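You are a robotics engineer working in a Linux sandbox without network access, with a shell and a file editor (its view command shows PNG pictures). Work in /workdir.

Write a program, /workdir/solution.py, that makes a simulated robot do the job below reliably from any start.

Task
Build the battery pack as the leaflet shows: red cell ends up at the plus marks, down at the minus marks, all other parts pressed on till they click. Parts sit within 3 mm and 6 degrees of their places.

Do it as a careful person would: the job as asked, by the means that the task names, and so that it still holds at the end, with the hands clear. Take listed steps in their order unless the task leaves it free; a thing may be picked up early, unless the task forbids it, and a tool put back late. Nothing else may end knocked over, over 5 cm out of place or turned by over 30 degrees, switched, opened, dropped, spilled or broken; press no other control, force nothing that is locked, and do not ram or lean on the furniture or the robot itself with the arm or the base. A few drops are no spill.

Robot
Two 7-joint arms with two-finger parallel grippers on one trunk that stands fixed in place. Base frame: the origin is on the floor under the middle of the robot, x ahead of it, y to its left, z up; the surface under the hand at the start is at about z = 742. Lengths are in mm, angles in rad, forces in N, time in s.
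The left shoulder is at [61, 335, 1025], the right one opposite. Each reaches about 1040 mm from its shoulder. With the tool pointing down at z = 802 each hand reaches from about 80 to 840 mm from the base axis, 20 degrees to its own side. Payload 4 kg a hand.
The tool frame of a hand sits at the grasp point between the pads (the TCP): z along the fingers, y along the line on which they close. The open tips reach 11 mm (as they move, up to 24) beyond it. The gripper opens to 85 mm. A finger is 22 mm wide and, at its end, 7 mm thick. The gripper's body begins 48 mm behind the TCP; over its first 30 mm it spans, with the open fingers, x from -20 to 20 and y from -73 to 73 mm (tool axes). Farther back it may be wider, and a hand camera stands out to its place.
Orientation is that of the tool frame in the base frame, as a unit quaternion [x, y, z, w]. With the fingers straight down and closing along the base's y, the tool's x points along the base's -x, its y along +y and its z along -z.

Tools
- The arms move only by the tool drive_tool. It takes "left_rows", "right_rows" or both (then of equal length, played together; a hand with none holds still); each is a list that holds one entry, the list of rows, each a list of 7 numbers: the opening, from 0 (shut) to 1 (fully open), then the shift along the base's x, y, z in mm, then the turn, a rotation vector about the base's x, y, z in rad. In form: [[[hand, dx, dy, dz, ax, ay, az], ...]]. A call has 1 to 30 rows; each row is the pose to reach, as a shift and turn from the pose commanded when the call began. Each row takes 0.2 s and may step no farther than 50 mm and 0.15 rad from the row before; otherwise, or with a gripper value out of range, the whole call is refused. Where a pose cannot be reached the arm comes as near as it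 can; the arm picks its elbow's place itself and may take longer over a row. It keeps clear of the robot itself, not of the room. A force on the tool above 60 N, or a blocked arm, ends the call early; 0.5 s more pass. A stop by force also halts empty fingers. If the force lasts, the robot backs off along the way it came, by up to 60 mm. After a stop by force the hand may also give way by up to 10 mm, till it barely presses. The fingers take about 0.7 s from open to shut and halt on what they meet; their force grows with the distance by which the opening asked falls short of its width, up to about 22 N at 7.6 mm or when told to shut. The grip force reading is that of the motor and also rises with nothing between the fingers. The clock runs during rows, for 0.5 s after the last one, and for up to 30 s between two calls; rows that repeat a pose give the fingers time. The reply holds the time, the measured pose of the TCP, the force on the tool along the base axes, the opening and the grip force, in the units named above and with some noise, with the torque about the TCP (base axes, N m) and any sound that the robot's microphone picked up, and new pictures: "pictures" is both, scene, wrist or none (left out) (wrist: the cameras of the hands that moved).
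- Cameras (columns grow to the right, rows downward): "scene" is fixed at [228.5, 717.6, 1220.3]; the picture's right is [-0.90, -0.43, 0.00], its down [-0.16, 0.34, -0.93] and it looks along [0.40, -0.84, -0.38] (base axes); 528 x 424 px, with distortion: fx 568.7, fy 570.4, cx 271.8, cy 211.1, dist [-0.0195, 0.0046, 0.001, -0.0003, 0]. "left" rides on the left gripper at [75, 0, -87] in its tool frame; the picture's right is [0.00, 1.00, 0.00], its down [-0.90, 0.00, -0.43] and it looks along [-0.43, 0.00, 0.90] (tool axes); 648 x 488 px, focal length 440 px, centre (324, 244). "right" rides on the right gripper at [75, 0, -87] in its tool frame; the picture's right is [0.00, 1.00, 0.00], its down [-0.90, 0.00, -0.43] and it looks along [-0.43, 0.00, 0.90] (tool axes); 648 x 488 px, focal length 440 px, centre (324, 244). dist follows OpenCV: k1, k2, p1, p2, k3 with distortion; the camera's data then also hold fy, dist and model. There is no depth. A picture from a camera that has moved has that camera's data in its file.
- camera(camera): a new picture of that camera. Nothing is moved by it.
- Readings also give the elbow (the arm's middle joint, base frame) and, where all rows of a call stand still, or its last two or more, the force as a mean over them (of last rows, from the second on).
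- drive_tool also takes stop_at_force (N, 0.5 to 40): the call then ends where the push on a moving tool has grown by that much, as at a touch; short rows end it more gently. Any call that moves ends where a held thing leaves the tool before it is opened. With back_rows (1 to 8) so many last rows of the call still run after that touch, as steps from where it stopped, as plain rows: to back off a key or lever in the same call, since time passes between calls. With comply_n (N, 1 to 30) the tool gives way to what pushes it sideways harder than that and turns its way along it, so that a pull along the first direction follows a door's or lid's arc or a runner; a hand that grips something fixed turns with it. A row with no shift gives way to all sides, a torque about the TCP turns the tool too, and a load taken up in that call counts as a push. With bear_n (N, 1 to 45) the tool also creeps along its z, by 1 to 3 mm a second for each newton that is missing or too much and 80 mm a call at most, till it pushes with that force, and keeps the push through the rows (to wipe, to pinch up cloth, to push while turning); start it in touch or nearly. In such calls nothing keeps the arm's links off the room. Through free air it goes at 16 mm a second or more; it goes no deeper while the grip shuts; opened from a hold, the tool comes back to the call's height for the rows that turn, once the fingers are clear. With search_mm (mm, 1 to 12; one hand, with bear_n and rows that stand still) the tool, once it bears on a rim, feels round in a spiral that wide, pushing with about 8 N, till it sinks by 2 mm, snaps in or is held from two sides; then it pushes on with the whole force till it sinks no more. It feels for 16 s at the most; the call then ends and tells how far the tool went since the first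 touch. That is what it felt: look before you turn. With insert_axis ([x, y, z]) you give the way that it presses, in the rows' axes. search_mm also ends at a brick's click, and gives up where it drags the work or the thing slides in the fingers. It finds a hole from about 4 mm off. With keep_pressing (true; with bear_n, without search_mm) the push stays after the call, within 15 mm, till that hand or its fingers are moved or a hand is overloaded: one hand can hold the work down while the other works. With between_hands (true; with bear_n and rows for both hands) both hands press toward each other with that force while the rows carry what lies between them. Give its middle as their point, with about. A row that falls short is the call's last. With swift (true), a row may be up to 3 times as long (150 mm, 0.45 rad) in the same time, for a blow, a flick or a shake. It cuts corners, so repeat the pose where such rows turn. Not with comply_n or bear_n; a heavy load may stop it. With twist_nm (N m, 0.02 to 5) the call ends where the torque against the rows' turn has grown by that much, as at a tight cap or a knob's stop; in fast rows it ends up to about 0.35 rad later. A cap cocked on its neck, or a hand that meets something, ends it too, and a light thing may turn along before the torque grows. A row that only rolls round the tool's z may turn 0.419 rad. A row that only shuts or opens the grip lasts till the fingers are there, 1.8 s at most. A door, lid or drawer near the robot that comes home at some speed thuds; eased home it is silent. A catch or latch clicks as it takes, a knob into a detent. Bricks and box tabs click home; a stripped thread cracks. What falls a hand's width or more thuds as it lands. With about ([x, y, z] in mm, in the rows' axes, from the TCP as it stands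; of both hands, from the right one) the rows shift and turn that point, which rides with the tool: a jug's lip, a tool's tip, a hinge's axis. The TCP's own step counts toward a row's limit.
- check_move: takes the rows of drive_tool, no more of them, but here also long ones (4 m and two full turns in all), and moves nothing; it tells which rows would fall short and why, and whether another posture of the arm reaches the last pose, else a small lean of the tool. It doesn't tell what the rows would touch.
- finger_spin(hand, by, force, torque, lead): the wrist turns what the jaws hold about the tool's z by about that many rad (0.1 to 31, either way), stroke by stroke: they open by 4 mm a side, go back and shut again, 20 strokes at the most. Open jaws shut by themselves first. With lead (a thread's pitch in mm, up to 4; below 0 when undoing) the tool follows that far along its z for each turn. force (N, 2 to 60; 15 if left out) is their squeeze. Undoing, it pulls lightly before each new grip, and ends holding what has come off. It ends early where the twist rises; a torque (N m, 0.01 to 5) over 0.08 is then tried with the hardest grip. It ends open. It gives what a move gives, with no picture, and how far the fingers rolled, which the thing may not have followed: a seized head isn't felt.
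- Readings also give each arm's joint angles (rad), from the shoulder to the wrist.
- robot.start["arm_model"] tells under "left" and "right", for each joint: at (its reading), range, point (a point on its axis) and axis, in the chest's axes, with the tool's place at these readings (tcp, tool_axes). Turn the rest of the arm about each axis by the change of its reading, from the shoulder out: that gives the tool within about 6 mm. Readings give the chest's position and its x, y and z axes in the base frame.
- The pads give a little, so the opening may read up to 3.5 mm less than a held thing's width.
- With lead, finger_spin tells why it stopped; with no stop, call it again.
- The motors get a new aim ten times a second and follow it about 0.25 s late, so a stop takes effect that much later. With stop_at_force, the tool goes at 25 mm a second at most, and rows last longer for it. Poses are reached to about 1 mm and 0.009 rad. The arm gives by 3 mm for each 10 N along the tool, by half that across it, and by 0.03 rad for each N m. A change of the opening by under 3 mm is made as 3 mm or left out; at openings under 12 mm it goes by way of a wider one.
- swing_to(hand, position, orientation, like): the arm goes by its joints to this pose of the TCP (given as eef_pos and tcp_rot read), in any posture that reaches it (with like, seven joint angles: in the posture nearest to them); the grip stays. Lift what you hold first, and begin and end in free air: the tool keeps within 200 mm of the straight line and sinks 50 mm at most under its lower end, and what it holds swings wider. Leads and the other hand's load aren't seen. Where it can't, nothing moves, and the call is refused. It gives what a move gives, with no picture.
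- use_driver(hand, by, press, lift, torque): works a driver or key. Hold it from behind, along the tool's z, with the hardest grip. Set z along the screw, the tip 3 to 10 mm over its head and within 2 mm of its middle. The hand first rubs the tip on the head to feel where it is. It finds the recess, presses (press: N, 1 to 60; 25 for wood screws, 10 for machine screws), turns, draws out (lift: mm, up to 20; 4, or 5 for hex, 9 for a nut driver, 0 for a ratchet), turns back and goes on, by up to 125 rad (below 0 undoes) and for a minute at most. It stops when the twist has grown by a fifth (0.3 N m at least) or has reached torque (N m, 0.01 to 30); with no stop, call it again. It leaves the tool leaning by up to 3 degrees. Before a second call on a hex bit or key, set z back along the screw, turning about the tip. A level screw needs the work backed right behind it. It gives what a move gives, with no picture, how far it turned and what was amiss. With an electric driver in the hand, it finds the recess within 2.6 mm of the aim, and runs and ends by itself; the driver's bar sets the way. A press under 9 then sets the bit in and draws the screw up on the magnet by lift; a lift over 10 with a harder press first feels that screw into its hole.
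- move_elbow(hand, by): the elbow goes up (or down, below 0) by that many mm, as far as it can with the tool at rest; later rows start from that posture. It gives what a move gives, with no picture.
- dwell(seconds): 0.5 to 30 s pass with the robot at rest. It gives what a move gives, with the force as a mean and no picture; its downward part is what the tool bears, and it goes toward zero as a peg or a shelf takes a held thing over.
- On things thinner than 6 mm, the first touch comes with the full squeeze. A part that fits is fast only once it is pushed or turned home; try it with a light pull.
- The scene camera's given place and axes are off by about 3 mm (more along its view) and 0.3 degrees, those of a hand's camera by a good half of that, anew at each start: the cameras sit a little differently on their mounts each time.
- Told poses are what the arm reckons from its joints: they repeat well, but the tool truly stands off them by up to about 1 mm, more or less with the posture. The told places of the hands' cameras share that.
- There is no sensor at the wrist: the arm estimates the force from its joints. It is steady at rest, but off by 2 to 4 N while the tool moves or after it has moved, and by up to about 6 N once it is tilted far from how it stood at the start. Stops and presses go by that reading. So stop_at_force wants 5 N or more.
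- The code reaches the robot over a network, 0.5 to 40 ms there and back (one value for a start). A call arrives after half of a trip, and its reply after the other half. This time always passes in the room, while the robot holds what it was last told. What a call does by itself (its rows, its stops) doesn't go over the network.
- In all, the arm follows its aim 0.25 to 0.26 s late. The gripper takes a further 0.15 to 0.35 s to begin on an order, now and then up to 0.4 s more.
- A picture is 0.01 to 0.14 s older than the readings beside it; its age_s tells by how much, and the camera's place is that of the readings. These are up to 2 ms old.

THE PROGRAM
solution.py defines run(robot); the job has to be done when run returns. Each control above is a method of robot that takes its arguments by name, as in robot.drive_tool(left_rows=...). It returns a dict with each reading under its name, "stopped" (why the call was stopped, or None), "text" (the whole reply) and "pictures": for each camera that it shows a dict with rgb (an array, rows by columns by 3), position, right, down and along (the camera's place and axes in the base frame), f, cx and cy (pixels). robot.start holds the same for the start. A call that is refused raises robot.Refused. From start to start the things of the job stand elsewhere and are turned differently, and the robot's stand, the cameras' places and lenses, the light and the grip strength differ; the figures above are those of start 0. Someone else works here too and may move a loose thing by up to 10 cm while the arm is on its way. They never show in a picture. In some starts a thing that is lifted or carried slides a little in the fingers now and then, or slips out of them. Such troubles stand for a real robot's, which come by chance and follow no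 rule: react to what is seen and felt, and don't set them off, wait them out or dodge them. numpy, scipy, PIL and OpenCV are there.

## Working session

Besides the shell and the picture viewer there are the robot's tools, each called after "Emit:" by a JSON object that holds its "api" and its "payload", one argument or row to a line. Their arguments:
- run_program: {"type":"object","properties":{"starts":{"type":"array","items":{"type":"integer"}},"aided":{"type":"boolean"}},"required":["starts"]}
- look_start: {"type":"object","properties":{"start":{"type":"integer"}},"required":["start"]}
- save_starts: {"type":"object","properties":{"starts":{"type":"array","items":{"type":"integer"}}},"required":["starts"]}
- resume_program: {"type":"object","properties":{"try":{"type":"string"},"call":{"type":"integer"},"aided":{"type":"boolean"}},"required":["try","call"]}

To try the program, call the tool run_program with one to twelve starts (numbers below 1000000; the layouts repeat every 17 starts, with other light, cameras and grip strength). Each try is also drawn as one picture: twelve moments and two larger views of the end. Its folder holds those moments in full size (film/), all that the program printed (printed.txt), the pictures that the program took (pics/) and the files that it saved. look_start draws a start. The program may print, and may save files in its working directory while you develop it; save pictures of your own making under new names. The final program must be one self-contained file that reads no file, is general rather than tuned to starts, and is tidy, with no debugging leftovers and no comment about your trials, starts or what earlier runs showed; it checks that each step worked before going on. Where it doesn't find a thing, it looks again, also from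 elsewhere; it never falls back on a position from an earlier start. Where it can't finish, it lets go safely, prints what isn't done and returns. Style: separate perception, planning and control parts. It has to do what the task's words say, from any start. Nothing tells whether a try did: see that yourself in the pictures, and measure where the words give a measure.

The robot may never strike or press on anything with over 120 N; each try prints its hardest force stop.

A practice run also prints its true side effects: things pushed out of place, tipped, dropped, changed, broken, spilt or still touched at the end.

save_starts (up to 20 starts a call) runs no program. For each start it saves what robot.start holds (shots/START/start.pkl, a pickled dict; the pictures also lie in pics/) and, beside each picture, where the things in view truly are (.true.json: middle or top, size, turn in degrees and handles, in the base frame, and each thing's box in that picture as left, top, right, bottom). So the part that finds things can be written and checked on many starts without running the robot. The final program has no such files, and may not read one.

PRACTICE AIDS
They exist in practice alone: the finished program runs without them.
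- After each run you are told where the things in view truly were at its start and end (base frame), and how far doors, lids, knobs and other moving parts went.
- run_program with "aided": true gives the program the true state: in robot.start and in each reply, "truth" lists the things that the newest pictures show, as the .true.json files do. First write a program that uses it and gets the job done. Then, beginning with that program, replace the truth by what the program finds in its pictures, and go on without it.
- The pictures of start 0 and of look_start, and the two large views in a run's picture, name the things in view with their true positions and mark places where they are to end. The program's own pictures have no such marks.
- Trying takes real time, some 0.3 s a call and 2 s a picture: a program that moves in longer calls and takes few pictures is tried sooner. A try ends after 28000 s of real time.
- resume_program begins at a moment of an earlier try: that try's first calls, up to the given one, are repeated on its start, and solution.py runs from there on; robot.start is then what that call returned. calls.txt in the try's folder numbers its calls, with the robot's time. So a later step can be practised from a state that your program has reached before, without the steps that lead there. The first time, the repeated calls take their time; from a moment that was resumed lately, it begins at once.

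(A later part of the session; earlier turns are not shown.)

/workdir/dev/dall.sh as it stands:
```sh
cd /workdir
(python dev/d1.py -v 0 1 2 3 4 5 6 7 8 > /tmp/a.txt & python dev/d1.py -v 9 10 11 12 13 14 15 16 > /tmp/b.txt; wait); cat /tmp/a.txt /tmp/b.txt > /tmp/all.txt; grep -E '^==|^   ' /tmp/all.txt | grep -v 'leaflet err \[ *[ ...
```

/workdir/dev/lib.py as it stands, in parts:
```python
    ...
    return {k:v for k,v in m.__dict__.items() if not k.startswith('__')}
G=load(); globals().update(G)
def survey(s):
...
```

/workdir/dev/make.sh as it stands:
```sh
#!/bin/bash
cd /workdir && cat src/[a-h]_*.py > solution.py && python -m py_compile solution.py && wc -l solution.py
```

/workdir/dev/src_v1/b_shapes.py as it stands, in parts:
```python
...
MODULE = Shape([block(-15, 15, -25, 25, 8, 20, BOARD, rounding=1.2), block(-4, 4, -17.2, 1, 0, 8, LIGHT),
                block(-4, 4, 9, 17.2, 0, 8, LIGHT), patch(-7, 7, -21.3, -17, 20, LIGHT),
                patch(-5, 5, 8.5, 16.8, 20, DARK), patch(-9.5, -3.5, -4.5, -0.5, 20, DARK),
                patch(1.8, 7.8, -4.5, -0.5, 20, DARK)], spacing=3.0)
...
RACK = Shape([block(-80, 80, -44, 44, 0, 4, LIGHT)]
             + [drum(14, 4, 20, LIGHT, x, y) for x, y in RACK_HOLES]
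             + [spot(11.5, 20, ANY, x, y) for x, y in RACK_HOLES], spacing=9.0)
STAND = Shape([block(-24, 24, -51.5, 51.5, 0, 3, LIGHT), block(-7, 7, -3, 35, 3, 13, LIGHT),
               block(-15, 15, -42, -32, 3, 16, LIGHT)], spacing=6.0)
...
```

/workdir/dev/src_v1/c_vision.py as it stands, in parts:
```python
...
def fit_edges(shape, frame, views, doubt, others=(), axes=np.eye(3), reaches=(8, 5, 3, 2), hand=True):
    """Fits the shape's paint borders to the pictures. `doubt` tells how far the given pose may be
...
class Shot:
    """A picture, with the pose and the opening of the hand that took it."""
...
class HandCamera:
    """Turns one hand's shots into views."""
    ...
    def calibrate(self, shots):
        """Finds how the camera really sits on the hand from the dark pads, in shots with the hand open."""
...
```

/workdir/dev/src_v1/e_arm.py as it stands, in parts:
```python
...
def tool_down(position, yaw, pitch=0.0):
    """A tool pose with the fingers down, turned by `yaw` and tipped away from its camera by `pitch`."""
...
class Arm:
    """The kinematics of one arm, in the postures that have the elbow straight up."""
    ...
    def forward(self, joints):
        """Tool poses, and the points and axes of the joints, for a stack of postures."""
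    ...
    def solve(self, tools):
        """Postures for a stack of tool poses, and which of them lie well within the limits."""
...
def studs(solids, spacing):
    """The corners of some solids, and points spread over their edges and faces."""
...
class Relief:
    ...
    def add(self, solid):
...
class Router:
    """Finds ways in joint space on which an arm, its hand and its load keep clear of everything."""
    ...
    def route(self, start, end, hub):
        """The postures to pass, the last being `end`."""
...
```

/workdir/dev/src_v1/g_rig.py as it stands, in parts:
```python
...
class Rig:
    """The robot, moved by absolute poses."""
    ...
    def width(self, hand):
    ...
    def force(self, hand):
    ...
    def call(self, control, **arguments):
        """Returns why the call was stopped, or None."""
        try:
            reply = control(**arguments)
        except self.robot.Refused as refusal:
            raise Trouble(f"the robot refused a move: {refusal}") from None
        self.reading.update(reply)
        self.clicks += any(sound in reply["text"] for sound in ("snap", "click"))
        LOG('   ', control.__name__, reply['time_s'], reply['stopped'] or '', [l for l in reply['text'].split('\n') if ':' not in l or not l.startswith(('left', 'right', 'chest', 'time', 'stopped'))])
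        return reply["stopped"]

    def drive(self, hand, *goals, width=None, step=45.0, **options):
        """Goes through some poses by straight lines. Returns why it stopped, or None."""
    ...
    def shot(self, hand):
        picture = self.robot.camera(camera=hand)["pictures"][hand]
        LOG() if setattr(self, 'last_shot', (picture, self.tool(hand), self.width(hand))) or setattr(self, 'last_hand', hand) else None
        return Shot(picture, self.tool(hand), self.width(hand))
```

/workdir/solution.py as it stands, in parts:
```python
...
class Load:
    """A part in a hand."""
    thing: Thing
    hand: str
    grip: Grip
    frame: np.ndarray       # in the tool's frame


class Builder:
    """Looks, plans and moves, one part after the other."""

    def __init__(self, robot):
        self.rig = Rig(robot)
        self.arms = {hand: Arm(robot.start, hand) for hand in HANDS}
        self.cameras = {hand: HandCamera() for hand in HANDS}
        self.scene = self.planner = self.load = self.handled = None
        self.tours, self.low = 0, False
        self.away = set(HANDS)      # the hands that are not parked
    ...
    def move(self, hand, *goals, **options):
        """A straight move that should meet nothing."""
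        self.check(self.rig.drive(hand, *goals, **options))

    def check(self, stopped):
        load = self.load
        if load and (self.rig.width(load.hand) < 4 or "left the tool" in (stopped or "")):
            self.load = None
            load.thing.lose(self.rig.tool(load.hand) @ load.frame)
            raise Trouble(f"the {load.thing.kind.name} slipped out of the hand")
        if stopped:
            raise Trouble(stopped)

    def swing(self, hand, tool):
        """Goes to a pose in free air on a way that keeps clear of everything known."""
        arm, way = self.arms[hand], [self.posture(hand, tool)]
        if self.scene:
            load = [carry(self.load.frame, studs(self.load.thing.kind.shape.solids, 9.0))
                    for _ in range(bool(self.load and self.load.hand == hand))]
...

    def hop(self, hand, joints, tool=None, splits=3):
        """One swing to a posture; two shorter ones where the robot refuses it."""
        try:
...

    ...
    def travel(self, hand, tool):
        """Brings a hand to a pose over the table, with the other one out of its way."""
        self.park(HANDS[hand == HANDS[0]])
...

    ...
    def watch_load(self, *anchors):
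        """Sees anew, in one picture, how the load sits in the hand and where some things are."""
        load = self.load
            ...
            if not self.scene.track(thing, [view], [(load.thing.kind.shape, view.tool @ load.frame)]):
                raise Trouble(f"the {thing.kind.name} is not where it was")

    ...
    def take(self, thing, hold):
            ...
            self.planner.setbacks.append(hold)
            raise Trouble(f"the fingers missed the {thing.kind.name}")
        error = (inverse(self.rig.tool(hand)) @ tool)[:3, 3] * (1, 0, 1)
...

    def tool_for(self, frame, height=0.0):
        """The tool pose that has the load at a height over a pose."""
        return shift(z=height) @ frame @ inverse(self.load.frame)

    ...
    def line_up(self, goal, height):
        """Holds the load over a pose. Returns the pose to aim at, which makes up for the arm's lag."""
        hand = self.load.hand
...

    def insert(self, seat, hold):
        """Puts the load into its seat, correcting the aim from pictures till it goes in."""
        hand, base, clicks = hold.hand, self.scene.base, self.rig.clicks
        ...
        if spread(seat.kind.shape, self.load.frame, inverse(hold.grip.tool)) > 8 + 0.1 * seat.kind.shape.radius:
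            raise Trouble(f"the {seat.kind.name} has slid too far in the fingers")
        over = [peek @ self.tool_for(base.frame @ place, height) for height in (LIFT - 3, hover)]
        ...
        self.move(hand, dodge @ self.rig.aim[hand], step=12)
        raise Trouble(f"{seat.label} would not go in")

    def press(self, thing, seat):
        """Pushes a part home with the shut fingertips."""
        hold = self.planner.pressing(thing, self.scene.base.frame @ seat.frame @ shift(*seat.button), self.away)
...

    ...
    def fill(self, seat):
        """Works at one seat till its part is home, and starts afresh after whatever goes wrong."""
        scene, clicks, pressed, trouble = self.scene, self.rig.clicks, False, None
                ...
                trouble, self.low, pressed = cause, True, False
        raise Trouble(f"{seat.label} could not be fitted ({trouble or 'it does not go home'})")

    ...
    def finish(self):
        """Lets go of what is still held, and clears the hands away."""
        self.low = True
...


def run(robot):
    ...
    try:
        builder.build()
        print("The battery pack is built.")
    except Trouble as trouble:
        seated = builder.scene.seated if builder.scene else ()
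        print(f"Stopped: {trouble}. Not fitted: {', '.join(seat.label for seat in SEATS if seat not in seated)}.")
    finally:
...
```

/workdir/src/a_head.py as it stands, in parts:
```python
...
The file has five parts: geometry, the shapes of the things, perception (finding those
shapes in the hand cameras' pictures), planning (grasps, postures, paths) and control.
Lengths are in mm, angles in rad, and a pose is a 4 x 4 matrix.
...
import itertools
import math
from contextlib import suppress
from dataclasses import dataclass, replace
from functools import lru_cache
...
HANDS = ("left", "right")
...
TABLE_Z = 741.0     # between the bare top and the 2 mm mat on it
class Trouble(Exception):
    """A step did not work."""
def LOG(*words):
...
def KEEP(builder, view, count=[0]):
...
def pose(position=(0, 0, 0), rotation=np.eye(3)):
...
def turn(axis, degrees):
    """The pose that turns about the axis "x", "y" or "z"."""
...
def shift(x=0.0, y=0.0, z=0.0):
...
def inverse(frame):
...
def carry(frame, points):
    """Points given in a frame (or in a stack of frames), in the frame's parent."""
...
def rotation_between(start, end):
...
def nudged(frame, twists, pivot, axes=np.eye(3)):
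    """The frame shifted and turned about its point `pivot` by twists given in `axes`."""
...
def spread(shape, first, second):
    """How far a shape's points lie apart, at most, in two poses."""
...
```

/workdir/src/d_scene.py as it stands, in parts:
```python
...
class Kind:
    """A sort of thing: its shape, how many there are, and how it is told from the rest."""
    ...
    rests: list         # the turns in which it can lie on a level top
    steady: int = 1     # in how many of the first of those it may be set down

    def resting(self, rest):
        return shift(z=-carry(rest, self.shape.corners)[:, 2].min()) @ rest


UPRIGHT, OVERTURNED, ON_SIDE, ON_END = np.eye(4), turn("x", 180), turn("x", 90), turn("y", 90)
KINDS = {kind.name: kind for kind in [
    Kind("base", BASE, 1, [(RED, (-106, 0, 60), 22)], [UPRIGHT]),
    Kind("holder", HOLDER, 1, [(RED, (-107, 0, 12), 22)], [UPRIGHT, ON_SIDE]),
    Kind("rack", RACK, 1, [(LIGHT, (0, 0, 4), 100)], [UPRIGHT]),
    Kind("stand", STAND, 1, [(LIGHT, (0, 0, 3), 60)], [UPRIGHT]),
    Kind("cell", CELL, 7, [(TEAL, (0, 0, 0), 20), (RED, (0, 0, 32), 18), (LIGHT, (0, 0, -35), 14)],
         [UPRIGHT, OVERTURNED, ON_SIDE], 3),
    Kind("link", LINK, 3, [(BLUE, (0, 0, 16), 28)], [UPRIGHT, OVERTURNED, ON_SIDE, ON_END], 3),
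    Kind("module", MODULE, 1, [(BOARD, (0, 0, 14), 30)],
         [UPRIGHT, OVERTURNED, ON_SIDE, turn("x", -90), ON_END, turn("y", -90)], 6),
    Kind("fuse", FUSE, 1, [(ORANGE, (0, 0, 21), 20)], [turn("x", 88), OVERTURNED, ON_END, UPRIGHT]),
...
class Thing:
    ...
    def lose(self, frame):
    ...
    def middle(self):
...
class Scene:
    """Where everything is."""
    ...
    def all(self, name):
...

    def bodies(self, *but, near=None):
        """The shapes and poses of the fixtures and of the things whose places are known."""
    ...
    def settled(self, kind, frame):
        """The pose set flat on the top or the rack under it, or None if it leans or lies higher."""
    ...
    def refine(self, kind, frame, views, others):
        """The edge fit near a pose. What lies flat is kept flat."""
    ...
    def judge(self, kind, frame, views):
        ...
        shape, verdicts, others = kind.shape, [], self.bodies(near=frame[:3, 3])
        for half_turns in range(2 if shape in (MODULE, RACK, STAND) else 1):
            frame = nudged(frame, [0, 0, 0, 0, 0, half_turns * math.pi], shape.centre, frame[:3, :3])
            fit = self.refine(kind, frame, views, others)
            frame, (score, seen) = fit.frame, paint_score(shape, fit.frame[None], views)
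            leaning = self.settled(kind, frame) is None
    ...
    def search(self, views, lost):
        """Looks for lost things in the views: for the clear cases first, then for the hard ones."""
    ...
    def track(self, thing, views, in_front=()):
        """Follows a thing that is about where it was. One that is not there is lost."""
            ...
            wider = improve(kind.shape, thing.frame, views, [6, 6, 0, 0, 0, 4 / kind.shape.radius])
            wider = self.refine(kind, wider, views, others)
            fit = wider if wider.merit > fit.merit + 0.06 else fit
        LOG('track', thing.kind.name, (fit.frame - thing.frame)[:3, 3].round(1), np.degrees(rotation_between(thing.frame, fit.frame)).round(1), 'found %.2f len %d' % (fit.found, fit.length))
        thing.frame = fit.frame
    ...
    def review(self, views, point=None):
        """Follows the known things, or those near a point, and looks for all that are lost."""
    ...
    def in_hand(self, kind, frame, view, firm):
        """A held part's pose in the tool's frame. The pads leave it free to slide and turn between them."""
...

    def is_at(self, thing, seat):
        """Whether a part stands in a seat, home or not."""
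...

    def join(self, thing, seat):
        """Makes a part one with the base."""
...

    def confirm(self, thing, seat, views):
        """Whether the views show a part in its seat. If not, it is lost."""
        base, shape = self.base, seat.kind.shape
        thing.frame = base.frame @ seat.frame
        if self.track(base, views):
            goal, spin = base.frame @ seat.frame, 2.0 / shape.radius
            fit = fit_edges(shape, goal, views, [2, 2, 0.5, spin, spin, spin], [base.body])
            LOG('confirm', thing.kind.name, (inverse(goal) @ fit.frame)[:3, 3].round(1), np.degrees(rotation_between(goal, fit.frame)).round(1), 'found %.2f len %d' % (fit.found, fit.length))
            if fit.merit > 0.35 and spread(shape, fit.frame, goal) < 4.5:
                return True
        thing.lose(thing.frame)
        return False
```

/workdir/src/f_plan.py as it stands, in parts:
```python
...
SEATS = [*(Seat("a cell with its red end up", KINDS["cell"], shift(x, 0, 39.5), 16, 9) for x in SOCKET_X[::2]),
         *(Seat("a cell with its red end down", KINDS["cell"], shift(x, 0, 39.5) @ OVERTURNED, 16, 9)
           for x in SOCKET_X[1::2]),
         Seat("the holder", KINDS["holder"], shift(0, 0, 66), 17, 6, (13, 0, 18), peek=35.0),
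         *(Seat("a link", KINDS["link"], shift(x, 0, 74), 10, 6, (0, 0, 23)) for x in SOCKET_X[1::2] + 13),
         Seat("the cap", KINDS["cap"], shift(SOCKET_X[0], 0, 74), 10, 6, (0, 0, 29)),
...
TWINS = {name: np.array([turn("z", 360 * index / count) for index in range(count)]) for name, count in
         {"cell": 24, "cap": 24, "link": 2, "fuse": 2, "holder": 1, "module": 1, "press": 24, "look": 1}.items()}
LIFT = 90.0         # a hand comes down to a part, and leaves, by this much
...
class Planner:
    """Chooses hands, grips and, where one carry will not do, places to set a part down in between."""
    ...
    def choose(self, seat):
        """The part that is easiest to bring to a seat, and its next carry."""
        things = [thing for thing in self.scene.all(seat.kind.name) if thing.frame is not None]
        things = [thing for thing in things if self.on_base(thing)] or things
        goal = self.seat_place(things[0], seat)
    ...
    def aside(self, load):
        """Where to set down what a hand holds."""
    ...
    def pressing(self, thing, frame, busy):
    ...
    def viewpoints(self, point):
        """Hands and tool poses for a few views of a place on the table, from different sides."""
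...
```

```bash
cd /workdir && cat > src/h_build.py <<'E'


# ======================================================================================
# Control: the job
# ======================================================================================

PARK = {"left": tool_down((290, 330, 1100), 70), "right": tool_down((290, -330, 1100), -70)}
HUB = {"left": tool_down((420, 170, 1050), 70), "right": tool_down((420, -170, 1050), -70)}
SURVEY = [("left", tool_down((480, 170, 1080), 40)), ("left", tool_down((630, 70, 1070), 35)),
          ("left", tool_down((400, -20, 1080), 90)), ("right", tool_down((400, -80, 1080), -90)),
          ("right", tool_down((500, -250, 1080), -80)), ("right", tool_down((670, -290, 1070), -40)),
          ("right", tool_down((610, -70, 1070), -25))]
WIDE_OPEN = 86.0
TOUCH = 8.0         # the force that ends a move where nothing should be in the way
ATTEMPTS = 14       # carries and fresh starts for one seat


@dataclass
class Load:
    """A part in a hand."""
    thing: Thing
    hand: str
    grip: Grip
    frame: np.ndarray       # in the tool's frame


class Builder:
    """Looks, plans and moves, one part after the other."""

    def __init__(self, robot):
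        self.rig = Rig(robot)
        self.arms = {hand: Arm(robot.start, hand) for hand in HANDS}
        self.cameras = {hand: HandCamera() for hand in HANDS}
        self.scene = self.planner = self.load = None
        self.away = set(HANDS)      # the hands that are not parked
        self.tours = 0

    # ---- moving ------------------------------------------------------------------

    def posture(self, hand, tool):
        return self.arms[hand].solve(tool[None])[0][0]

    def move(self, hand, *goals, **options):
        """A straight move that should meet nothing."""
        self.check(self.rig.drive(hand, *goals, **options))

    def check(self, stopped=None):
        load = self.load
        if load and (self.rig.width(load.hand) < 4 or "left the tool" in (stopped or "")):
            self.load = None
            load.thing.lose(self.rig.tool(load.hand) @ load.frame)
            raise Trouble(f"the {load.thing.kind.name} slipped out of the hand")
        if stopped:
            raise Trouble(stopped)

    def swing(self, hand, tool):
        """Goes to a pose in free air on a way that keeps clear of everything known."""
        arm, way = self.arms[hand], [self.posture(hand, tool)]
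        if self.scene:
            load = [carry(self.load.frame, studs(self.load.thing.kind.shape.solids, 9.0))
                    for _ in range(bool(self.load and self.load.hand == hand))]
            router = Router(arm, self.scene, round(self.rig.width(hand)), load)
            way = router.route(self.rig.joints(hand), way[0], self.posture(hand, HUB[hand]))
        for joints in way[:-1]:
            self.hop(hand, joints)
        self.hop(hand, way[-1], tool)

    def hop(self, hand, joints, tool=None, splits=3):
        """One swing to a posture; two shorter ones where the robot refuses it."""
        try:
            stopped = self.rig.swing(hand, self.arms[hand].forward(joints[None])[0][0] if tool is None else tool, joints)
        except Trouble:
            LOG('REFUSED', self.rig.joints(hand), joints.round(2))
            if not splits:
                raise
            self.hop(hand, (self.rig.joints(hand) + joints) / 2, None, splits - 1)
            return self.hop(hand, joints, tool, splits - 1)
        self.check(stopped)

    def park(self, hand):
        if hand in self.away:
            self.swing(hand, PARK[hand])
            self.away.discard(hand)

    def travel(self, hand, tool):
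        """Brings a hand to a pose over the table, with the other one out of its way."""
        self.park(HANDS[hand == HANDS[0]])
        self.away.add(hand)
        self.swing(hand, tool)

    @contextmanager
    def visit(self, hand, hover, dodge=0.0):
        """Brings a hand over a place for some work down there, and up again however that ends."""
        self.travel(hand, hover)
        try:
            yield
        finally:
            back = self.rig.aim[hand] @ shift(z=-dodge)
            top = shift(z=max((hover - back)[2, 3], 0)) @ back
            stopped = self.rig.drive(hand, back, top, step=20)
            if stopped:
                self.rig.drive(hand, top, step=20)
            self.check(stopped)

    # ---- looking -----------------------------------------------------------------

    def look(self, hand):
        view = self.cameras[hand].view(self.rig.shot(hand))
        KEEP(self, view)
        return view

    def look_from(self, hand, tool):
        self.travel(hand, tool)
        if self.rig.width(hand) < WIDE_OPEN - 5:
            self.move(hand, width=WIDE_OPEN)
        return self.look(hand)

    def survey(self):
        """The first look at the table."""
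        start = self.rig.robot.start
        shots = [(hand, Shot(start["pictures"][hand], self.rig.tool(hand), self.rig.width(hand))) for hand in HANDS]
        for hand, tool in SURVEY:
            self.travel(hand, tool)
            shots.append((hand, self.rig.shot(hand)))
        for hand in HANDS:
            self.cameras[hand].calibrate([shot for owner, shot in shots if owner == hand])
        views = [self.cameras[hand].view(shot) for hand, shot in shots]
        self.scene = Scene(views)
        self.scene.search(views, self.scene.things)
        self.planner = Planner(self.arms, self.scene, self.rig.joints)
        if any(thing.frame is None for thing in self.scene.things):
            self.tour()

    def tour(self):
        """Looks over the whole table again, each time from other places."""
        self.tours += 1
        lower, roll = shift(z=-25 * (self.tours % 3)), turn("z", 12 * (self.tours % 4) - 18)
        self.scene.review([self.look_from(hand, lower @ tool @ roll) for hand, tool in SURVEY])

    def look_round(self, thing):
        """Looks for a lost thing near where it was, from more and more sides, and then everywhere."""
        point, thing.last_seen, views = thing.last_seen, None, []
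        for hand, tool in self.planner.viewpoints(point):
            views.append(self.look_from(hand, tool))
            if len(views) > 1:
                self.scene.review(views, np.r_[point[:2], TABLE_Z])
            if thing.frame is not None:
                return
        self.tour()

    def find(self, seat):
        """Makes sure of the places of the base and of a part for a seat."""
        for thing in self.scene.things:
            if thing.frame is None and thing.last_seen is not None:
                self.look_round(thing)
        for name in ("base", seat.kind.name):
            if not self.scene.known(name):
                self.tour()
        for name in ("base", seat.kind.name):
            if not self.scene.known(name):
                raise Trouble(f"the {name} is not to be found")

    def watch_load(self, *anchors):
        """Sees anew, in one picture, how the load sits in the hand and where some things are."""
        load = self.load
        view = self.look(load.hand)
        load.frame = self.scene.in_hand(load.thing.kind, load.frame, view, load.grip.firm)
        for thing in anchors:
            if not self.scene.track(thing, [view], [(load.thing.kind.shape, view.tool @ load.frame)]):
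                raise Trouble(f"the {thing.kind.name} is not where it was")

    # ---- handling ----------------------------------------------------------------

    def take(self, thing, hold):
        hand = hold.hand
        with self.visit(hand, shift(z=LIFT) @ hold.tool):
            self.move(hand, width=hold.opening)
            thing.frame, view = hold.frame, self.look(hand)
            if not self.scene.track(thing, [view]) or spread(thing.kind.shape, thing.frame, hold.frame) > 6:
                raise Trouble(f"the {thing.kind.name} is not where it was")
            tool = thing.frame @ hold.grip.tool
            thing.lose(thing.frame)
            if not self.rig.drive(hand, shift(z=LIFT - 25) @ tool, tool, stop_at_force=TOUCH):
                self.rig.drive(hand, width=0)
            LOG('grip', self.rig.width(hand), 'servo', (self.rig.tool(hand) - tool)[:3, 3].round(1), self.rig.force(hand))
            if abs(self.rig.width(hand) - hold.grip.width) > 4:
                self.rig.drive(hand, width=hold.opening)
                self.planner.setbacks.append(hold)
                raise Trouble(f"the fingers missed the {thing.kind.name}")
            error = (inverse(self.rig.tool(hand)) @ tool)[:3, 3] * (1, 0, 1)
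            self.load = Load(thing, hand, hold.grip, shift(*error) @ inverse(hold.grip.tool))

    def tool_for(self, frame, height=0.0):
        """The tool pose that has the load at a height over a pose."""
        return shift(z=height) @ frame @ inverse(self.load.frame)

    def offset(self, frame):
        """How far the load is from a pose."""
        return (self.rig.tool(self.load.hand) @ self.load.frame - frame)[:3, 3]

    def lower(self, frame, height, force, step):
        """Lowers the load to a height over a pose, or till it bears with a force. Returns whether it bore."""
        stopped = self.rig.drive(self.load.hand, self.tool_for(frame, height), step=step, stop_at_force=force)
        self.check()
        return bool(stopped)

    def release(self, opening):
        load, self.load = self.load, None
        load.thing.frame = self.rig.tool(load.hand) @ load.frame
        self.rig.drive(load.hand, width=opening)

    def set_down(self, hold):
        thing = self.load.thing
        with self.visit(hold.hand, self.tool_for(hold.frame, LIFT)):
            self.watch_load()
            self.move(hold.hand, self.tool_for(hold.frame, LIFT - 20))
            if not self.lower(hold.frame, 8, TOUCH, 45):
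                self.lower(hold.frame, -12, 5, 1.0)
            LOG('set down', self.offset(hold.frame).round(1), self.rig.force(hold.hand))
            if self.offset(hold.frame)[2] > 15:
                self.planner.setbacks.append(hold)
                raise Trouble(f"something lies where the {thing.kind.name} was to go")
            self.release(hold.opening)
        self.scene.settle(thing)

    def line_up(self, goal, height):
        """Holds the load over a pose. Returns the pose to aim at, which makes up for the arm's lag."""
        hand = self.load.hand
        for _ in range(3):
            lag = ((self.rig.aim[hand] - self.rig.tool(hand)) @ self.load.frame)[:2, 3]
            aim = shift(*np.clip(lag, -1, 1)) @ goal
            self.move(hand, self.tool_for(aim, height), step=12)
            LOG('lag', lag.round(1), 'now', self.offset(goal).round(1))
            if np.linalg.norm(self.offset(goal)[:2]) < 1.0:
                break
        return aim

    def push_home(self, hand, depth, force):
        """Pushes straight down with up to a force, and eases off again."""
        rig, travel = self.rig, depth + 0.6 * force
        if not rig.drive(hand, shift(z=-travel) @ rig.aim[hand], step=max(1.3, travel / 27), stop_at_force=force):
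            LOG('no stop', rig.force(hand), (rig.tool(hand) - rig.aim[hand])[:3, 3].round(1))
            rig.drive(hand, shift(z=(rig.tool(hand) - rig.aim[hand])[2, 3]) @ rig.aim[hand])

    def insert(self, seat, hold):
        """Puts the load into its seat, correcting the aim from pictures till it goes in."""
        hand, base, shape, clicks = hold.hand, self.scene.base, seat.kind.shape, self.rig.clicks
        place, hover = inverse(base.frame) @ hold.frame, seat.entry + 8
        dodge, across = shift(*-seat.dodge * hold.tool[:3, 2] * (1, 1, 0)), hold.frame[:3, 1]
        peek = shift(*seat.peek * across * np.sign(across @ (self.arms[hand].shoulder - hold.frame[:3, 3])))
        with self.visit(hand, peek @ dodge @ self.tool_for(hold.frame, LIFT), seat.dodge):
            self.watch_load(base)
            if spread(shape, self.load.frame, inverse(hold.grip.tool)) > 8 + 0.1 * shape.radius:
                raise Trouble(f"the {seat.kind.name} has slid too far in the fingers")
            high, low = (peek @ self.tool_for(base.frame @ place, height) for height in (LIFT - 3, hover))
            self.move(hand, dodge @ high, dodge @ low, low, stop_at_force=TOUCH)
            for _ in range(4):
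                self.watch_load(base)
                goal = base.frame @ place
                if seat.peek:
                    self.move(hand, self.tool_for(goal, hover), step=12)
                bore = self.lower(self.line_up(goal, seat.entry + 4), -14, 14, 1.3)
                height = self.offset(goal)[2]
                LOG('ended', self.offset(goal).round(1), self.rig.force(hand), 'clicks', self.rig.clicks)
                if self.rig.clicks > clicks or (bore and height < seat.catch):
                    if seat.button and self.rig.clicks == clicks:
                        self.push_home(hand, max(height, 0), 30)
                        LOG('pushed', self.offset(goal).round(1), self.rig.force(hand), 'clicks', self.rig.clicks)
                    return self.release(hold.opening)
                self.move(hand, self.tool_for(goal, hover), peek @ self.tool_for(goal, hover), step=12)
            self.planner.setbacks.append(hold)
            raise Trouble(f"{seat.label} would not go in")

    def press(self, thing, seat):
        """Pushes a part home with the shut fingertips."""
        hold = self.planner.pressing(thing, self.scene.base.frame @ seat.frame @ shift(*seat.button), self.away)
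        self.move(hold.hand, width=0)
        with self.visit(hold.hand, shift(z=LIFT) @ hold.tool):
            self.rig.drive(hold.hand, shift(z=seat.catch + 2) @ hold.tool, stop_at_force=TOUCH)
            self.push_home(hold.hand, seat.catch + 9, 36)
            LOG('pressed', (self.rig.tool(hold.hand) - hold.tool)[:3, 3].round(1) + (0, 0, 2.5), self.rig.force(hold.hand), 'clicks', self.rig.clicks)
        self.move(hold.hand, width=WIDE_OPEN)

    # ---- the steps of the leaflet ------------------------------------------------

    def fill(self, seat):
        """Works at one seat till its part is home, and starts afresh after whatever goes wrong."""
        scene, clicks, stuck, trouble = self.scene, self.rig.clicks, False, None
        self.planner.setbacks.clear()
        for _ in range(ATTEMPTS):
            try:
                if self.load:
                    self.set_down(self.planner.aside(self.load))
                self.find(seat)
                thing = scene.occupant(seat)
                if thing and not seat.button:
                    return scene.join(thing, seat)
                if stuck or not thing:
                    stuck, (thing, move) = False, self.planner.choose(seat)
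                    LOG('PLAN', seat.label, thing.middle.round(), move.take.hand, 'seats' if move.seats else 'table', round(move.cost, 1))
                    self.take(thing, move.take)
                    if not move.seats:
                        self.set_down(move.leave)
                        continue
                    self.insert(seat, move.leave)
                if seat.button and self.rig.clicks == clicks:
                    stuck = True
                    self.press(thing, seat)
                if scene.confirm(thing, seat, [self.look(*self.away)]) and not seat.button:
                    return scene.join(thing, seat)
                thing.lose(self.rig.tool(*self.away))
                trouble = "it does not go home"
            except Trouble as cause:
                LOG('TROUBLE', cause)
                trouble = cause
            if seat.button and self.rig.clicks > clicks:
                return scene.join(thing, seat)
        raise Trouble(f"{seat.label} could not be fitted: {trouble}")

    def build(self):
        self.survey()
        for seat in SEATS:
            if seat not in self.scene.seated:
                self.fill(seat)

    def finish(self):
        """Lets go of what is still held, and clears the hands away."""
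        with suppress(Trouble):
            if self.load:
                self.set_down(self.planner.aside(self.load))
        with suppress(Trouble):
            if self.load:
                hand = self.load.hand
                with self.visit(hand, self.rig.aim[hand]):
                    self.rig.drive(hand, shift(z=TABLE_Z - self.rig.aim[hand][2, 3]) @ self.rig.aim[hand], stop_at_force=5)
                    self.release(self.load.grip.width + 14)
        for hand in HANDS:
            with suppress(Trouble):
                self.park(hand)


def run(robot):
    builder = Builder(robot)
    try:
        builder.build()
        print("The battery pack is built.")
    except Trouble as trouble:
        seated = builder.scene.seated if builder.scene else ()
        print(f"Stopped: {trouble}. Not fitted: {', '.join(seat.label for seat in SEATS if seat not in seated)}.")
    finally:
        builder.finish()
E
python - <<'E'
p='src/a_head.py'; s=open(p).read(); s=s.replace("import suppress","import contextmanager, suppress"); open(p,'w').write(s)
p='src/g_rig.py'; s=open(p).read()
s=s.replace('''self.clicks += any(sound in reply["text"] for sound in ("snap", "click"))''','''self.clicks += bool(re.search("heard.*(snap|click)", reply["text"]))''')
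s=s.replace('''        LOG() if setattr(self, 'last_shot', (picture, self.tool(hand), self.width(hand))) or setattr(self, 'last_hand', hand) else None\n''','''        self.last_shot, self.last_hand = (picture, self.tool(hand), self.width(hand)), hand  # DEV\n''')
open(p,'w').write(s)
p='src/a_head.py'; s=open(p).read(); s=s.replace("import math\n","import math\nimport re\n"); open(p,'w').write(s)
p='src/d_scene.py'; s=open(p).read()
old=s[s.index('    def is_at('):s.index('    def join(')]
new='''    def settle(self, thing):
        """A part that was let go lies flat, or else it has tumbled and is lost."""
        thing.last_seen, thing.frame = thing.frame[:3, 3], self.settled(thing.kind, thing.frame)

    def occupant(self, seat):
        """The loose part that stands in a seat, home or not, or None."""
        for thing in self.known(seat.kind.name):
            local = inverse(self.base.frame) @ thing.frame
            home = shift(z=-np.clip((local - seat.frame)[2, 3], 0, seat.catch if seat.button else 0)) @ local
            if min(spread(seat.kind.shape, home, seat.frame @ twin) for twin in TWINS[seat.kind.name]) < 4.5:
                return thing
        return None

'''
s=s.replace(old,new)
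s=s.replace('''    def bodies(self''','''    def known(self, name):
        return [thing for thing in self.all(name) if thing.frame is not None]

    def bodies(self''')
old=s[s.index('    def confirm('):]
new='''    def confirm(self, thing, seat, views):
        """Whether the views show a part in its seat."""
        base, shape = self.base, seat.kind.shape
        thing.frame = base.frame @ seat.frame
        if not self.track(base, views):
            return False
        goal, spin = base.frame @ seat.frame, 2.0 / shape.radius
        fit = fit_edges(shape, goal, views, [2, 2, 0.5, spin, spin, spin], [base.body])
        LOG('confirm', thing.kind.name, (inverse(goal) @ fit.frame)[:3, 3].round(1), np.degrees(rotation_between(goal, fit.frame)).round(1), 'found %.2f len %d' % (fit.found, fit.length))
        return fit.merit > 0.35 and spread(shape, fit.frame, goal) < 4.5
'''
s=s.replace(old,new); open(p,'w').write(s)
p='src/f_plan.py'; s=open(p).read()
s=s.replace('''        things = [thing for thing in self.scene.all(seat.kind.name) if thing.frame is not None]
''','''        things = self.scene.known(seat.kind.name)
''')
open(p,'w').write(s)
E
dev/make.sh; sed -i "s/^G=load(); globals().update(G)/G=load(); globals().update(G)\nLOG=sys.modules['built'].LOG=print/" dev/lib.py; bash dev/dall.sh; grep dig /tmp/all.txt
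```

```text
1822 solution.py
== 0 [ 458. -430.] [978. 278.] lost [] 13.7
    cell [371.0, 68.0, 775.0] err [-1.48  4.91  0.41] tilt 10/0
== 1 [ 458. -430.] [978. 278.] lost [] 17.2
    stand YAW -180
== 2 [ 558. -530.] [1078.  178.] lost [] 11.3
    stand [773.0, -327.0, 750.0] err [ 2.73 -3.04 -0.07] tilt 0/0
== 3 [ 458. -430.] [978. 278.] lost [] 16.1
== 4 [ 510. -478.] [1030.  230.] lost [] 34.8
== 5 [ 458. -430.] [978. 278.] lost [] 6.6
    fuse [572.0, -247.0, 748.0] err [ 0.55  0.11 -1.41] tilt 88/75
    stand YAW 180
== 6 [ 458. -430.] [978. 278.] lost [] 5.2
== 7 [ 458. -530.] [978. 178.] lost [] 5.0
== 8 [ 458. -530.] [978. 178.] lost [] 10.9
    cell [700.0, 47.0, 766.0] err [-8.83  0.71 -3.29] tilt 118/64
== 9 [ 458. -430.] [978. 278.] lost [] 14.9
    stand YAW -180
== 10 [ 458. -430.] [978. 278.] lost [] 10.7
== 11 [ 558. -482.] [1078.  226.] lost [] 9.5
== 12 [ 458. -430.] [978. 278.] lost [] 13.8
== 13 [ 558. -430.] [1078.  278.] lost [] 9.1
== 14 [ 510. -478.] [1030.  226.] lost [] 18.1
== 15 [ 458. -530.] [978. 178.] lost [] 8.1
    stand [673.0, -327.0, 750.0] err [ 2.27 -2.91 -0.05] tilt 0/0
== 16 [ 558. -430.] [1078.  278.] lost [] 10.5
dig cell 25 [592. 168. 781.] 0.68
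dig cell 25 [607. 188. 781.] 0.68
dig rack 1 [641. 145. 742.] 0.65
dig cell 25 [660. 119. 781.] 0.98
dig cell 25 [620. 121. 781.] 0.99
dig cell 25 [602. 170. 781.] 0.89
dig cell 25 [642. 168. 781.] 0.88
dig cell 25 [443.   8. 775.] 0.67
dig cell 25 [582. 111. 781.] 0.69
dig cell 25 [542. 112. 781.] 0.65
dig cell 25 [595. 186. 781.] 0.61
dig cell 25 [608. 184. 781.] 0.71
dig cell 25 [568. 182. 781.] 0.66
```

```bash
cd /workdir && python - <<'E'
p='src/d_scene.py'; s=open(p).read()
s=s.replace('''    steady: int = 1     # in how many of the first of those it may be set down
''','''    steady: int = 1     # in how many of the first of those it may be set down
    flip: object = None     # the half turn after which it looks much the same
''')
s=s.replace('''UPRIGHT, OVERTURNED, ON_SIDE, ON_END = np.eye(4), turn("x", 180), turn("x", 90), turn("y", 90)
''','''UPRIGHT, OVERTURNED, ON_SIDE, ON_END = np.eye(4), turn("x", 180), turn("x", 90), turn("y", 90)
ABOUT = turn("z", 180)
''')
s=s.replace('''100)], [UPRIGHT]),''','''100)], [UPRIGHT], flip=ABOUT),''').replace('''60)], [UPRIGHT]),''','''60)], [UPRIGHT], flip=ABOUT),''')
s=s.replace('''[UPRIGHT, OVERTURNED, ON_SIDE], 3),
    Kind("link"''','''[UPRIGHT, OVERTURNED, ON_SIDE], 3, shift(z=-8) @ OVERTURNED),
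    Kind("link"''').replace('''turn("y", -90)], 6),''','''turn("y", -90)], 6, ABOUT),''')
s=s.replace('''        for half_turns in range(2 if shape in (MODULE, RACK, STAND) else 1):
            frame = nudged(frame, [0, 0, 0, 0, 0, half_turns * math.pi], shape.centre, frame[:3, :3])
            fit = self.refine(kind, frame, views, others)
''','''        for flip in [UPRIGHT] if kind.flip is None else [UPRIGHT, kind.flip]:
            fit = self.refine(kind, frame @ flip, views, others)
''')
s=s.replace('''            wider = self.refine(kind, wider, views, others)
            fit = wider if wider.merit > fit.merit + 0.06 else fit
''','''            for guess in [wider] if kind.flip is None else [wider, fit.frame @ kind.flip]:
                other = self.refine(kind, guess, views, others)
                fit = other if other.merit > fit.merit + 0.06 else fit
''')
open(p,'w').write(s)
E
dev/make.sh; export OMP_NUM_THREADS=1 OPENBLAS_NUM_THREADS=1; sed -i 's/^cd \/workdir/cd \/workdir; export OMP_NUM_THREADS=1 OPENBLAS_NUM_THREADS=1/' dev/dall.sh; bash dev/dall.sh | grep -v stand | cut -c1-100 | tr '\n' ' ' | sed 's/\[ [0-9. -]*\] \[[0-9. -]*\] lost//g'
```

```text
1824 solution.py
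== 0  [] 7.8     cell [371.0, 68.0, 775.0] err [-1.48  4.91  0.41] tilt 10/0 == 1  [] 12.3 == 2  [] 7.3 == 3  [] 13.0 == 4  [] 43.0 == 5  [] 6.1     fuse [572.0, -247.0, 748.0] err [ 0.55  0.11 -1.41] tilt 88/75 == 6  [] 6.7 == 7  [] 6.1 == 8  [] 17.7 == 9  [] 10.3 == 10  [] 5.8 == 11  [] 6.5 == 12  [] 8.8 == 13  [] 6.2 == 14  [] 20.2 == 15  [] 7.6 == 16  [] 8.5 
```

Emit:
{"api": "run_program", "payload": {
  "starts": [1,2,3,5,6,8]
}}

```text
start 1: the program ran to its end; ended at 530 s after 271 calls; force stops 0; side effects: none; picture: runs/022_start1/film.png
truly, at the start (base frame, mm): battery pack base middle [568.0, -72.0, 783.0], turned -90.0 degrees; teal battery cell middle [497.0, 135.0, 777.0], turned 168.0 degrees; teal battery cell middle [553.0, 167.0, 781.0], turned -90.0 degrees; teal battery cell middle [593.0, 167.0, 781.0], turned -90.0 degrees; teal battery cell middle [640.0, 115.0, 777.0], turned 52.0 degrees; teal battery cell middle [533.0, 215.0, 781.0], turned -90.0 degrees; teal battery cell middle [573.0, 215.0, 781.0], turned -90.0 degrees; teal battery cell middle [773.0, 255.0, 777.0], turned 160.0 degrees; upper cell holder middle [434.0, -77.0, 749.0], turned -86.0 degrees; blue cell link middle [552.0, -294.0, 753.0], turned -115.0 degrees; blue cell link middle [751.0, -302.0, 753.0], turned 168.0 degrees; blue cell link middle [406.0, -258.0, 751.0], turned 19.0 degrees; red terminal cap middle [651.0, -341.0, 756.0], turned 25.0 degrees; green protection module middle [659.0, -96.0, 752.0], turned -107.0 degrees; orange blade fuse middle [425.0, -311.0, 745.0], turned -27.0 degrees; cell rack middle [573.0, 191.0, 752.0], turned 0.0 degrees
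truly, at the end (base frame, mm): battery pack base middle [569.0, -72.0, 783.0], turned -90.0 degrees; teal battery cell middle [569.0, 8.0, 782.0], turned -152.0 degrees; teal battery cell middle [568.0, -96.0, 782.0], turned -146.0 degrees; teal battery cell middle [569.0, -18.0, 782.0], turned -101.0 degrees; teal battery cell middle [568.0, -44.0, 782.0], turned 41.0 degrees; teal battery cell middle [568.0, -71.0, 782.0], turned -144.0 degrees; teal battery cell middle [569.0, -123.0, 782.0], turned -117.0 degrees; teal battery cell middle [569.0, -148.0, 782.0], turned 117.0 degrees; upper cell holder middle [569.0, -71.0, 818.0], turned -90.0 degrees; blue cell link middle [569.0, -32.0, 829.0], turned -90.0 degrees; blue cell link middle [569.0, -136.0, 829.0], turned -90.0 degrees; blue cell link middle [569.0, -84.0, 829.0], turned 90.0 degrees; red terminal cap middle [569.0, 7.0, 832.0], turned 30.0 degrees; green protection module middle [569.0, -229.0, 763.0], turned -90.0 degrees; orange blade fuse middle [569.0, 80.0, 766.0], turned 90.0 degrees; white spacer bar middle [533.0, 336.0, 754.0], turned -93.0 degrees
The battery pack is built.

start 2: the program ran to its end; ended at 666 s after 317 calls; force stops 0; side effects: none; picture: runs/022_start2/film.png
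truly, at the start (base frame, mm): battery pack base middle [672.0, -180.0, 783.0], turned -90.0 degrees; teal battery cell middle [587.0, -87.0, 777.0], turned 118.0 degrees; teal battery cell middle [648.0, 78.0, 781.0], turned -88.0 degrees; teal battery cell middle [687.0, 79.0, 781.0], turned -88.0 degrees; teal battery cell middle [757.0, 35.0, 777.0], turned -149.0 degrees; teal battery cell middle [626.0, 125.0, 781.0], turned -88.0 degrees; teal battery cell middle [666.0, 126.0, 781.0], turned -88.0 degrees; teal battery cell middle [802.0, 103.0, 777.0], turned -14.0 degrees; upper cell holder middle [773.0, -130.0, 751.0], turned -81.0 degrees; blue cell link middle [449.0, -233.0, 751.0], turned 109.0 degrees; blue cell link middle [509.0, -109.0, 751.0], turned -17.0 degrees; blue cell link middle [590.0, -354.0, 753.0], turned 135.0 degrees; red terminal cap middle [595.0, -138.0, 756.0], turned -54.0 degrees; green protection module middle [698.0, -442.0, 752.0], turned 123.0 degrees; orange blade fuse middle [617.0, -443.0, 747.0], turned -55.0 degrees; cell rack middle [667.0, 102.0, 752.0], turned 2.0 degrees
truly, at the end (base frame, mm): battery pack base middle [672.0, -181.0, 783.0], turned -89.0 degrees; teal battery cell middle [672.0, -103.0, 782.0], turned 52.0 degrees; teal battery cell middle [672.0, -155.0, 782.0], turned -52.0 degrees; teal battery cell middle [672.0, -129.0, 782.0], turned -54.0 degrees; teal battery cell middle [673.0, -207.0, 782.0], turned -113.0 degrees; teal battery cell middle [672.0, -180.0, 782.0], turned 34.0 degrees; teal battery cell middle [673.0, -232.0, 782.0], turned 144.0 degrees; teal battery cell middle [673.0, -259.0, 782.0], turned -114.0 degrees; upper cell holder middle [672.0, -180.0, 818.0],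 turned -89.0 degrees; blue cell link middle [672.0, -141.0, 829.0], turned 91.0 degrees; blue cell link middle [673.0, -193.0, 829.0], turned -89.0 degrees; blue cell link middle [673.0, -245.0, 829.0], turned 91.0 degrees; red terminal cap middle [672.0, -102.0, 832.0], turned -107.0 degrees; green protection module middle [674.0, -338.0, 763.0], turned -89.0 degrees; orange blade fuse middle [671.0, -31.0, 766.0], turned 91.0 degrees
The battery pack is built.

start 3: the program ran to its end; ended at 543 s after 270 calls; force stops 0; side effects: none; picture: runs/022_start3/film.png
truly, at the start (base frame, mm): battery pack base middle [561.0, -113.0, 783.0], turned -95.0 degrees; teal battery cell middle [579.0, 103.0, 777.0], turned 121.0 degrees; teal battery cell middle [568.0, 191.0, 781.0], turned -94.0 degrees; teal battery cell middle [608.0, 188.0, 781.0], turned -94.0 degrees; teal battery cell middle [759.0, 192.0, 777.0], turned -148.0 degrees; teal battery cell middle [551.0, 240.0, 781.0], turned -94.0 degrees; teal battery cell middle [591.0, 238.0, 781.0], turned -94.0 degrees; teal battery cell middle [662.0, 238.0, 781.0], turned 35.0 degrees; upper cell holder middle [685.0, 3.0, 751.0], turned -87.0 degrees; blue cell link middle [387.0, -30.0, 751.0], turned -56.0 degrees; blue cell link middle [568.0, -378.0, 753.0], turned -2.0 degrees; blue cell link middle [810.0, -367.0, 753.0], turned 85.0 degrees; red terminal cap middle [477.0, -162.0, 756.0], turned 128.0 degrees; green protection module middle [411.0, -344.0, 750.0], turned 149.0 degrees; orange blade fuse middle [362.0, -207.0, 745.0], turned -23.0 degrees; white spacer bar middle [533.0, 336.0, 754.0], turned -93.0 degrees
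truly, at the end (base frame, mm): battery pack base middle [561.0, -113.0, 783.0], turned -96.0 degrees; teal battery cell middle [568.0, -34.0, 782.0], turned 164.0 degrees; teal battery cell middle [553.0, -189.0, 782.0], turned -162.0 degrees; teal battery cell middle [558.0, -137.0, 782.0], turned -179.0 degrees; teal battery cell middle [556.0, -163.0, 782.0], turned -128.0 degrees; teal battery cell middle [561.0, -111.0, 782.0], turned -152.0 degrees; teal battery cell middle [564.0, -86.0, 782.0], turned 6.0 degrees; upper cell holder middle [561.0, -112.0, 818.0], turned -96.0 degrees; blue cell link middle [565.0, -73.0, 829.0], turned -96.0 degrees; blue cell link middle [560.0, -125.0, 829.0], turned 84.0 degrees; blue cell link middle [554.0, -177.0, 829.0], turned -96.0 degrees; red terminal cap middle [568.0, -34.0, 832.0], turned 88.0 degrees; green protection module middle [546.0, -269.0, 763.0], turned -96.0 degrees; white spacer bar middle [533.0, 336.0, 754.0], turned -93.0 degrees; white spacer bar middle [533.0, 382.0, 754.0], turned -91.0 degrees; white spacer bar middle [533.0, 428.0, 754.0], turned -89.0 degrees
The battery pack is built.

start 5: the program ran to its end; ended at 533 s after 273 calls; force stops 0; side effects: none; picture: runs/022_start5/film.png
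truly, at the start (base frame, mm): battery pack base middle [352.0, 29.0, 781.0], turned -85.0 degrees; teal battery cell middle [512.0, 22.0, 777.0], turned -100.0 degrees; teal battery cell middle [553.0, 167.0, 781.0], turned -90.0 degrees; teal battery cell middle [593.0, 167.0, 781.0], turned -90.0 degrees; teal battery cell middle [558.0, 87.0, 777.0], turned -45.0 degrees; teal battery cell middle [533.0, 215.0, 781.0], turned -90.0 degrees; teal battery cell middle [573.0, 215.0, 781.0], turned -90.0 degrees; teal battery cell middle [736.0, 172.0, 777.0], turned -6.0 degrees; upper cell holder middle [659.0, 8.0, 751.0], turned -93.0 degrees; blue cell link middle [420.0, -202.0, 751.0], turned -131.0 degrees; blue cell link middle [544.0, -146.0, 753.0], turned -23.0 degrees; blue cell link middle [549.0, -90.0, 753.0], turned 4.0 degrees; red terminal cap middle [511.0, -348.0, 756.0], turned -70.0 degrees; green protection module middle [444.0, -280.0, 751.0], turned 56.0 degrees; orange blade fuse middle [572.0, -247.0, 748.0], turned 17.0 degrees; cell rack middle [573.0, 191.0, 752.0], turned 0.0 degrees
truly, at the end (base frame, mm): battery pack base middle [352.0, 29.0, 781.0], turned -85.0 degrees; upper cell holder middle [352.0, 30.0, 816.0], turned -85.0 degrees; blue cell link middle [348.0, 69.0, 827.0], turned -85.0 degrees; blue cell link middle [358.0, -35.0, 827.0], turned -85.0 degrees; blue cell link middle [353.0, 17.0, 827.0], turned -85.0 degrees; red terminal cap middle [345.0, 107.0, 830.0], turned -112.0 degrees; green protection module middle [366.0, -128.0, 761.0], turned -85.0 degrees; orange blade fuse middle [338.0, 180.0, 764.0], turned 95.0 degrees; white spacer bar middle [533.0, 336.0, 754.0], turned -93.0 degrees; white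 spacer bar middle [533.0, 382.0, 754.0], turned -91.0 degrees; white spacer bar middle [533.0, 428.0, 754.0], turned -89.0 degrees; white spacer bar middle [533.0, 474.0, 754.0], turned -87.0 degrees
The battery pack is built.

start 6: the program ran to its end; ended at 619 s after 308 calls; force stops 0; side effects: none; picture: runs/022_start6/film.png
truly, at the start (base frame, mm): battery pack base middle [388.0, -23.0, 783.0], turned -113.0 degrees; teal battery cell middle [527.0, 183.0, 781.0], turned -89.0 degrees; teal battery cell middle [576.0, 111.0, 752.0], turned -177.0 degrees; teal battery cell middle [607.0, 186.0, 781.0], turned -89.0 degrees; teal battery cell middle [713.0, 87.0, 777.0], turned 75.0 degrees; teal battery cell middle [546.0, 232.0, 781.0], turned -89.0 degrees; teal battery cell middle [586.0, 233.0, 781.0], turned -89.0 degrees; teal battery cell middle [721.0, 202.0, 777.0], turned -87.0 degrees; upper cell holder middle [668.0, -21.0, 751.0], turned -90.0 degrees; blue cell link middle [417.0, -260.0, 751.0], turned 5.0 degrees; blue cell link middle [582.0, -48.0, 753.0], turned -29.0 degrees; blue cell link middle [780.0, -334.0, 753.0], turned -161.0 degrees; red terminal cap middle [617.0, -306.0, 756.0], turned 173.0 degrees; green protection module middle [558.0, -304.0, 752.0], turned 4.0 degrees; orange blade fuse middle [568.0, -201.0, 747.0], turned -137.0 degrees; fuse stand middle [673.0, -228.0, 750.0], turned 0.0 degrees
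truly, at the end (base frame, mm): battery pack base middle [390.0, -23.0, 783.0], turned -113.0 degrees; teal battery cell middle [420.0, 51.0, 782.0], turned -81.0 degrees; teal battery cell middle [360.0, -94.0, 781.0], turned 177.0 degrees; teal battery cell middle [411.0, 27.0, 781.0], turned -59.0 degrees; teal battery cell middle [380.0, -46.0, 781.0], turned 55.0 degrees; teal battery cell middle [391.0, -21.0, 781.0], turned -170.0 degrees; teal battery cell middle [370.0, -69.0, 781.0], turned -126.0 degrees; teal battery cell middle [400.0, 3.0, 781.0], turned -122.0 degrees; upper cell holder middle [390.0, -22.0, 817.0], turned -113.0 degrees; blue cell link middle [405.0, 14.0, 828.0], turned 68.0 degrees; blue cell link middle [385.0, -34.0, 828.0], turned 67.0 degrees; red terminal cap middle [420.0, 50.0, 831.0], turned 175.0 degrees; green protection module middle [330.0, -168.0, 761.0], turned -113.0 degrees; orange blade fuse middle [448.0, 117.0, 766.0], turned 67.0 degrees; white spacer bar middle [533.0, 336.0, 754.0], turned -93.0 degrees; white spacer bar middle [533.0, 382.0, 754.0], turned -91.0 degrees
The battery pack is built.

start 8: the program ran to its end; ended at 759 s after 337 calls; force stops 0; side effects: none; picture: runs/022_start8/film.png
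truly, at the start (base frame, mm): battery pack base middle [568.0, -172.0, 783.0], turned -90.0 degrees; teal battery cell middle [496.0, 7.0, 777.0], turned -129.0 degrees; teal battery cell middle [561.0, 64.0, 781.0], turned -92.0 degrees; teal battery cell middle [601.0, 63.0, 781.0], turned -92.0 degrees; teal battery cell middle [700.0, 47.0, 766.0], turned -125.0 degrees; teal battery cell middle [543.0, 113.0, 781.0], turned -92.0 degrees; teal battery cell middle [583.0, 111.0, 781.0], turned -92.0 degrees; teal battery cell middle [713.0, 105.0, 752.0], turned 85.0 degrees; upper cell holder middle [371.0, -83.0, 750.0], turned -4.0 degrees; blue cell link middle [682.0, -496.0, 753.0], turned 24.0 degrees; blue cell link middle [404.0, -212.0, 751.0], turned -168.0 degrees; blue cell link middle [521.0, -438.0, 753.0], turned 57.0 degrees; red terminal cap middle [411.0, -384.0, 754.0], turned -4.0 degrees; green protection module middle [637.0, -428.0, 752.0], turned 47.0 degrees; orange blade fuse middle [496.0, -359.0, 747.0], turned -50.0 degrees; cell rack middle [582.0, 87.0, 752.0], turned -2.0 degrees
truly, at the end (base frame, mm): battery pack base middle [569.0, -172.0, 783.0], turned -90.0 degrees; teal battery cell middle [569.0, -249.0, 782.0], turned -162.0 degrees; teal battery cell middle [569.0, -223.0, 782.0], turned -118.0 degrees; teal battery cell middle [569.0, -197.0, 782.0], turned -56.0 degrees; upper cell holder middle [569.0, -171.0, 818.0], turned -90.0 degrees; blue cell link middle [569.0, -236.0, 829.0], turned 90.0 degrees; blue cell link middle [569.0, -184.0, 829.0], turned -90.0 degrees; blue cell link middle [569.0, -132.0, 829.0], turned 90.0 degrees; red terminal cap middle [569.0, -93.0, 832.0], turned 22.0 degrees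; green protection module middle [569.0, -329.0, 763.0], turned -90.0 degrees; orange blade fuse middle [569.0, -21.0, 768.0], turned 90.0 degrees; white spacer bar middle [533.0, 236.0, 754.0], turned -93.0 degrees
Stopped: the fuse could not be fitted: no hand can bring it to its place. Not fitted: the fuse.
```

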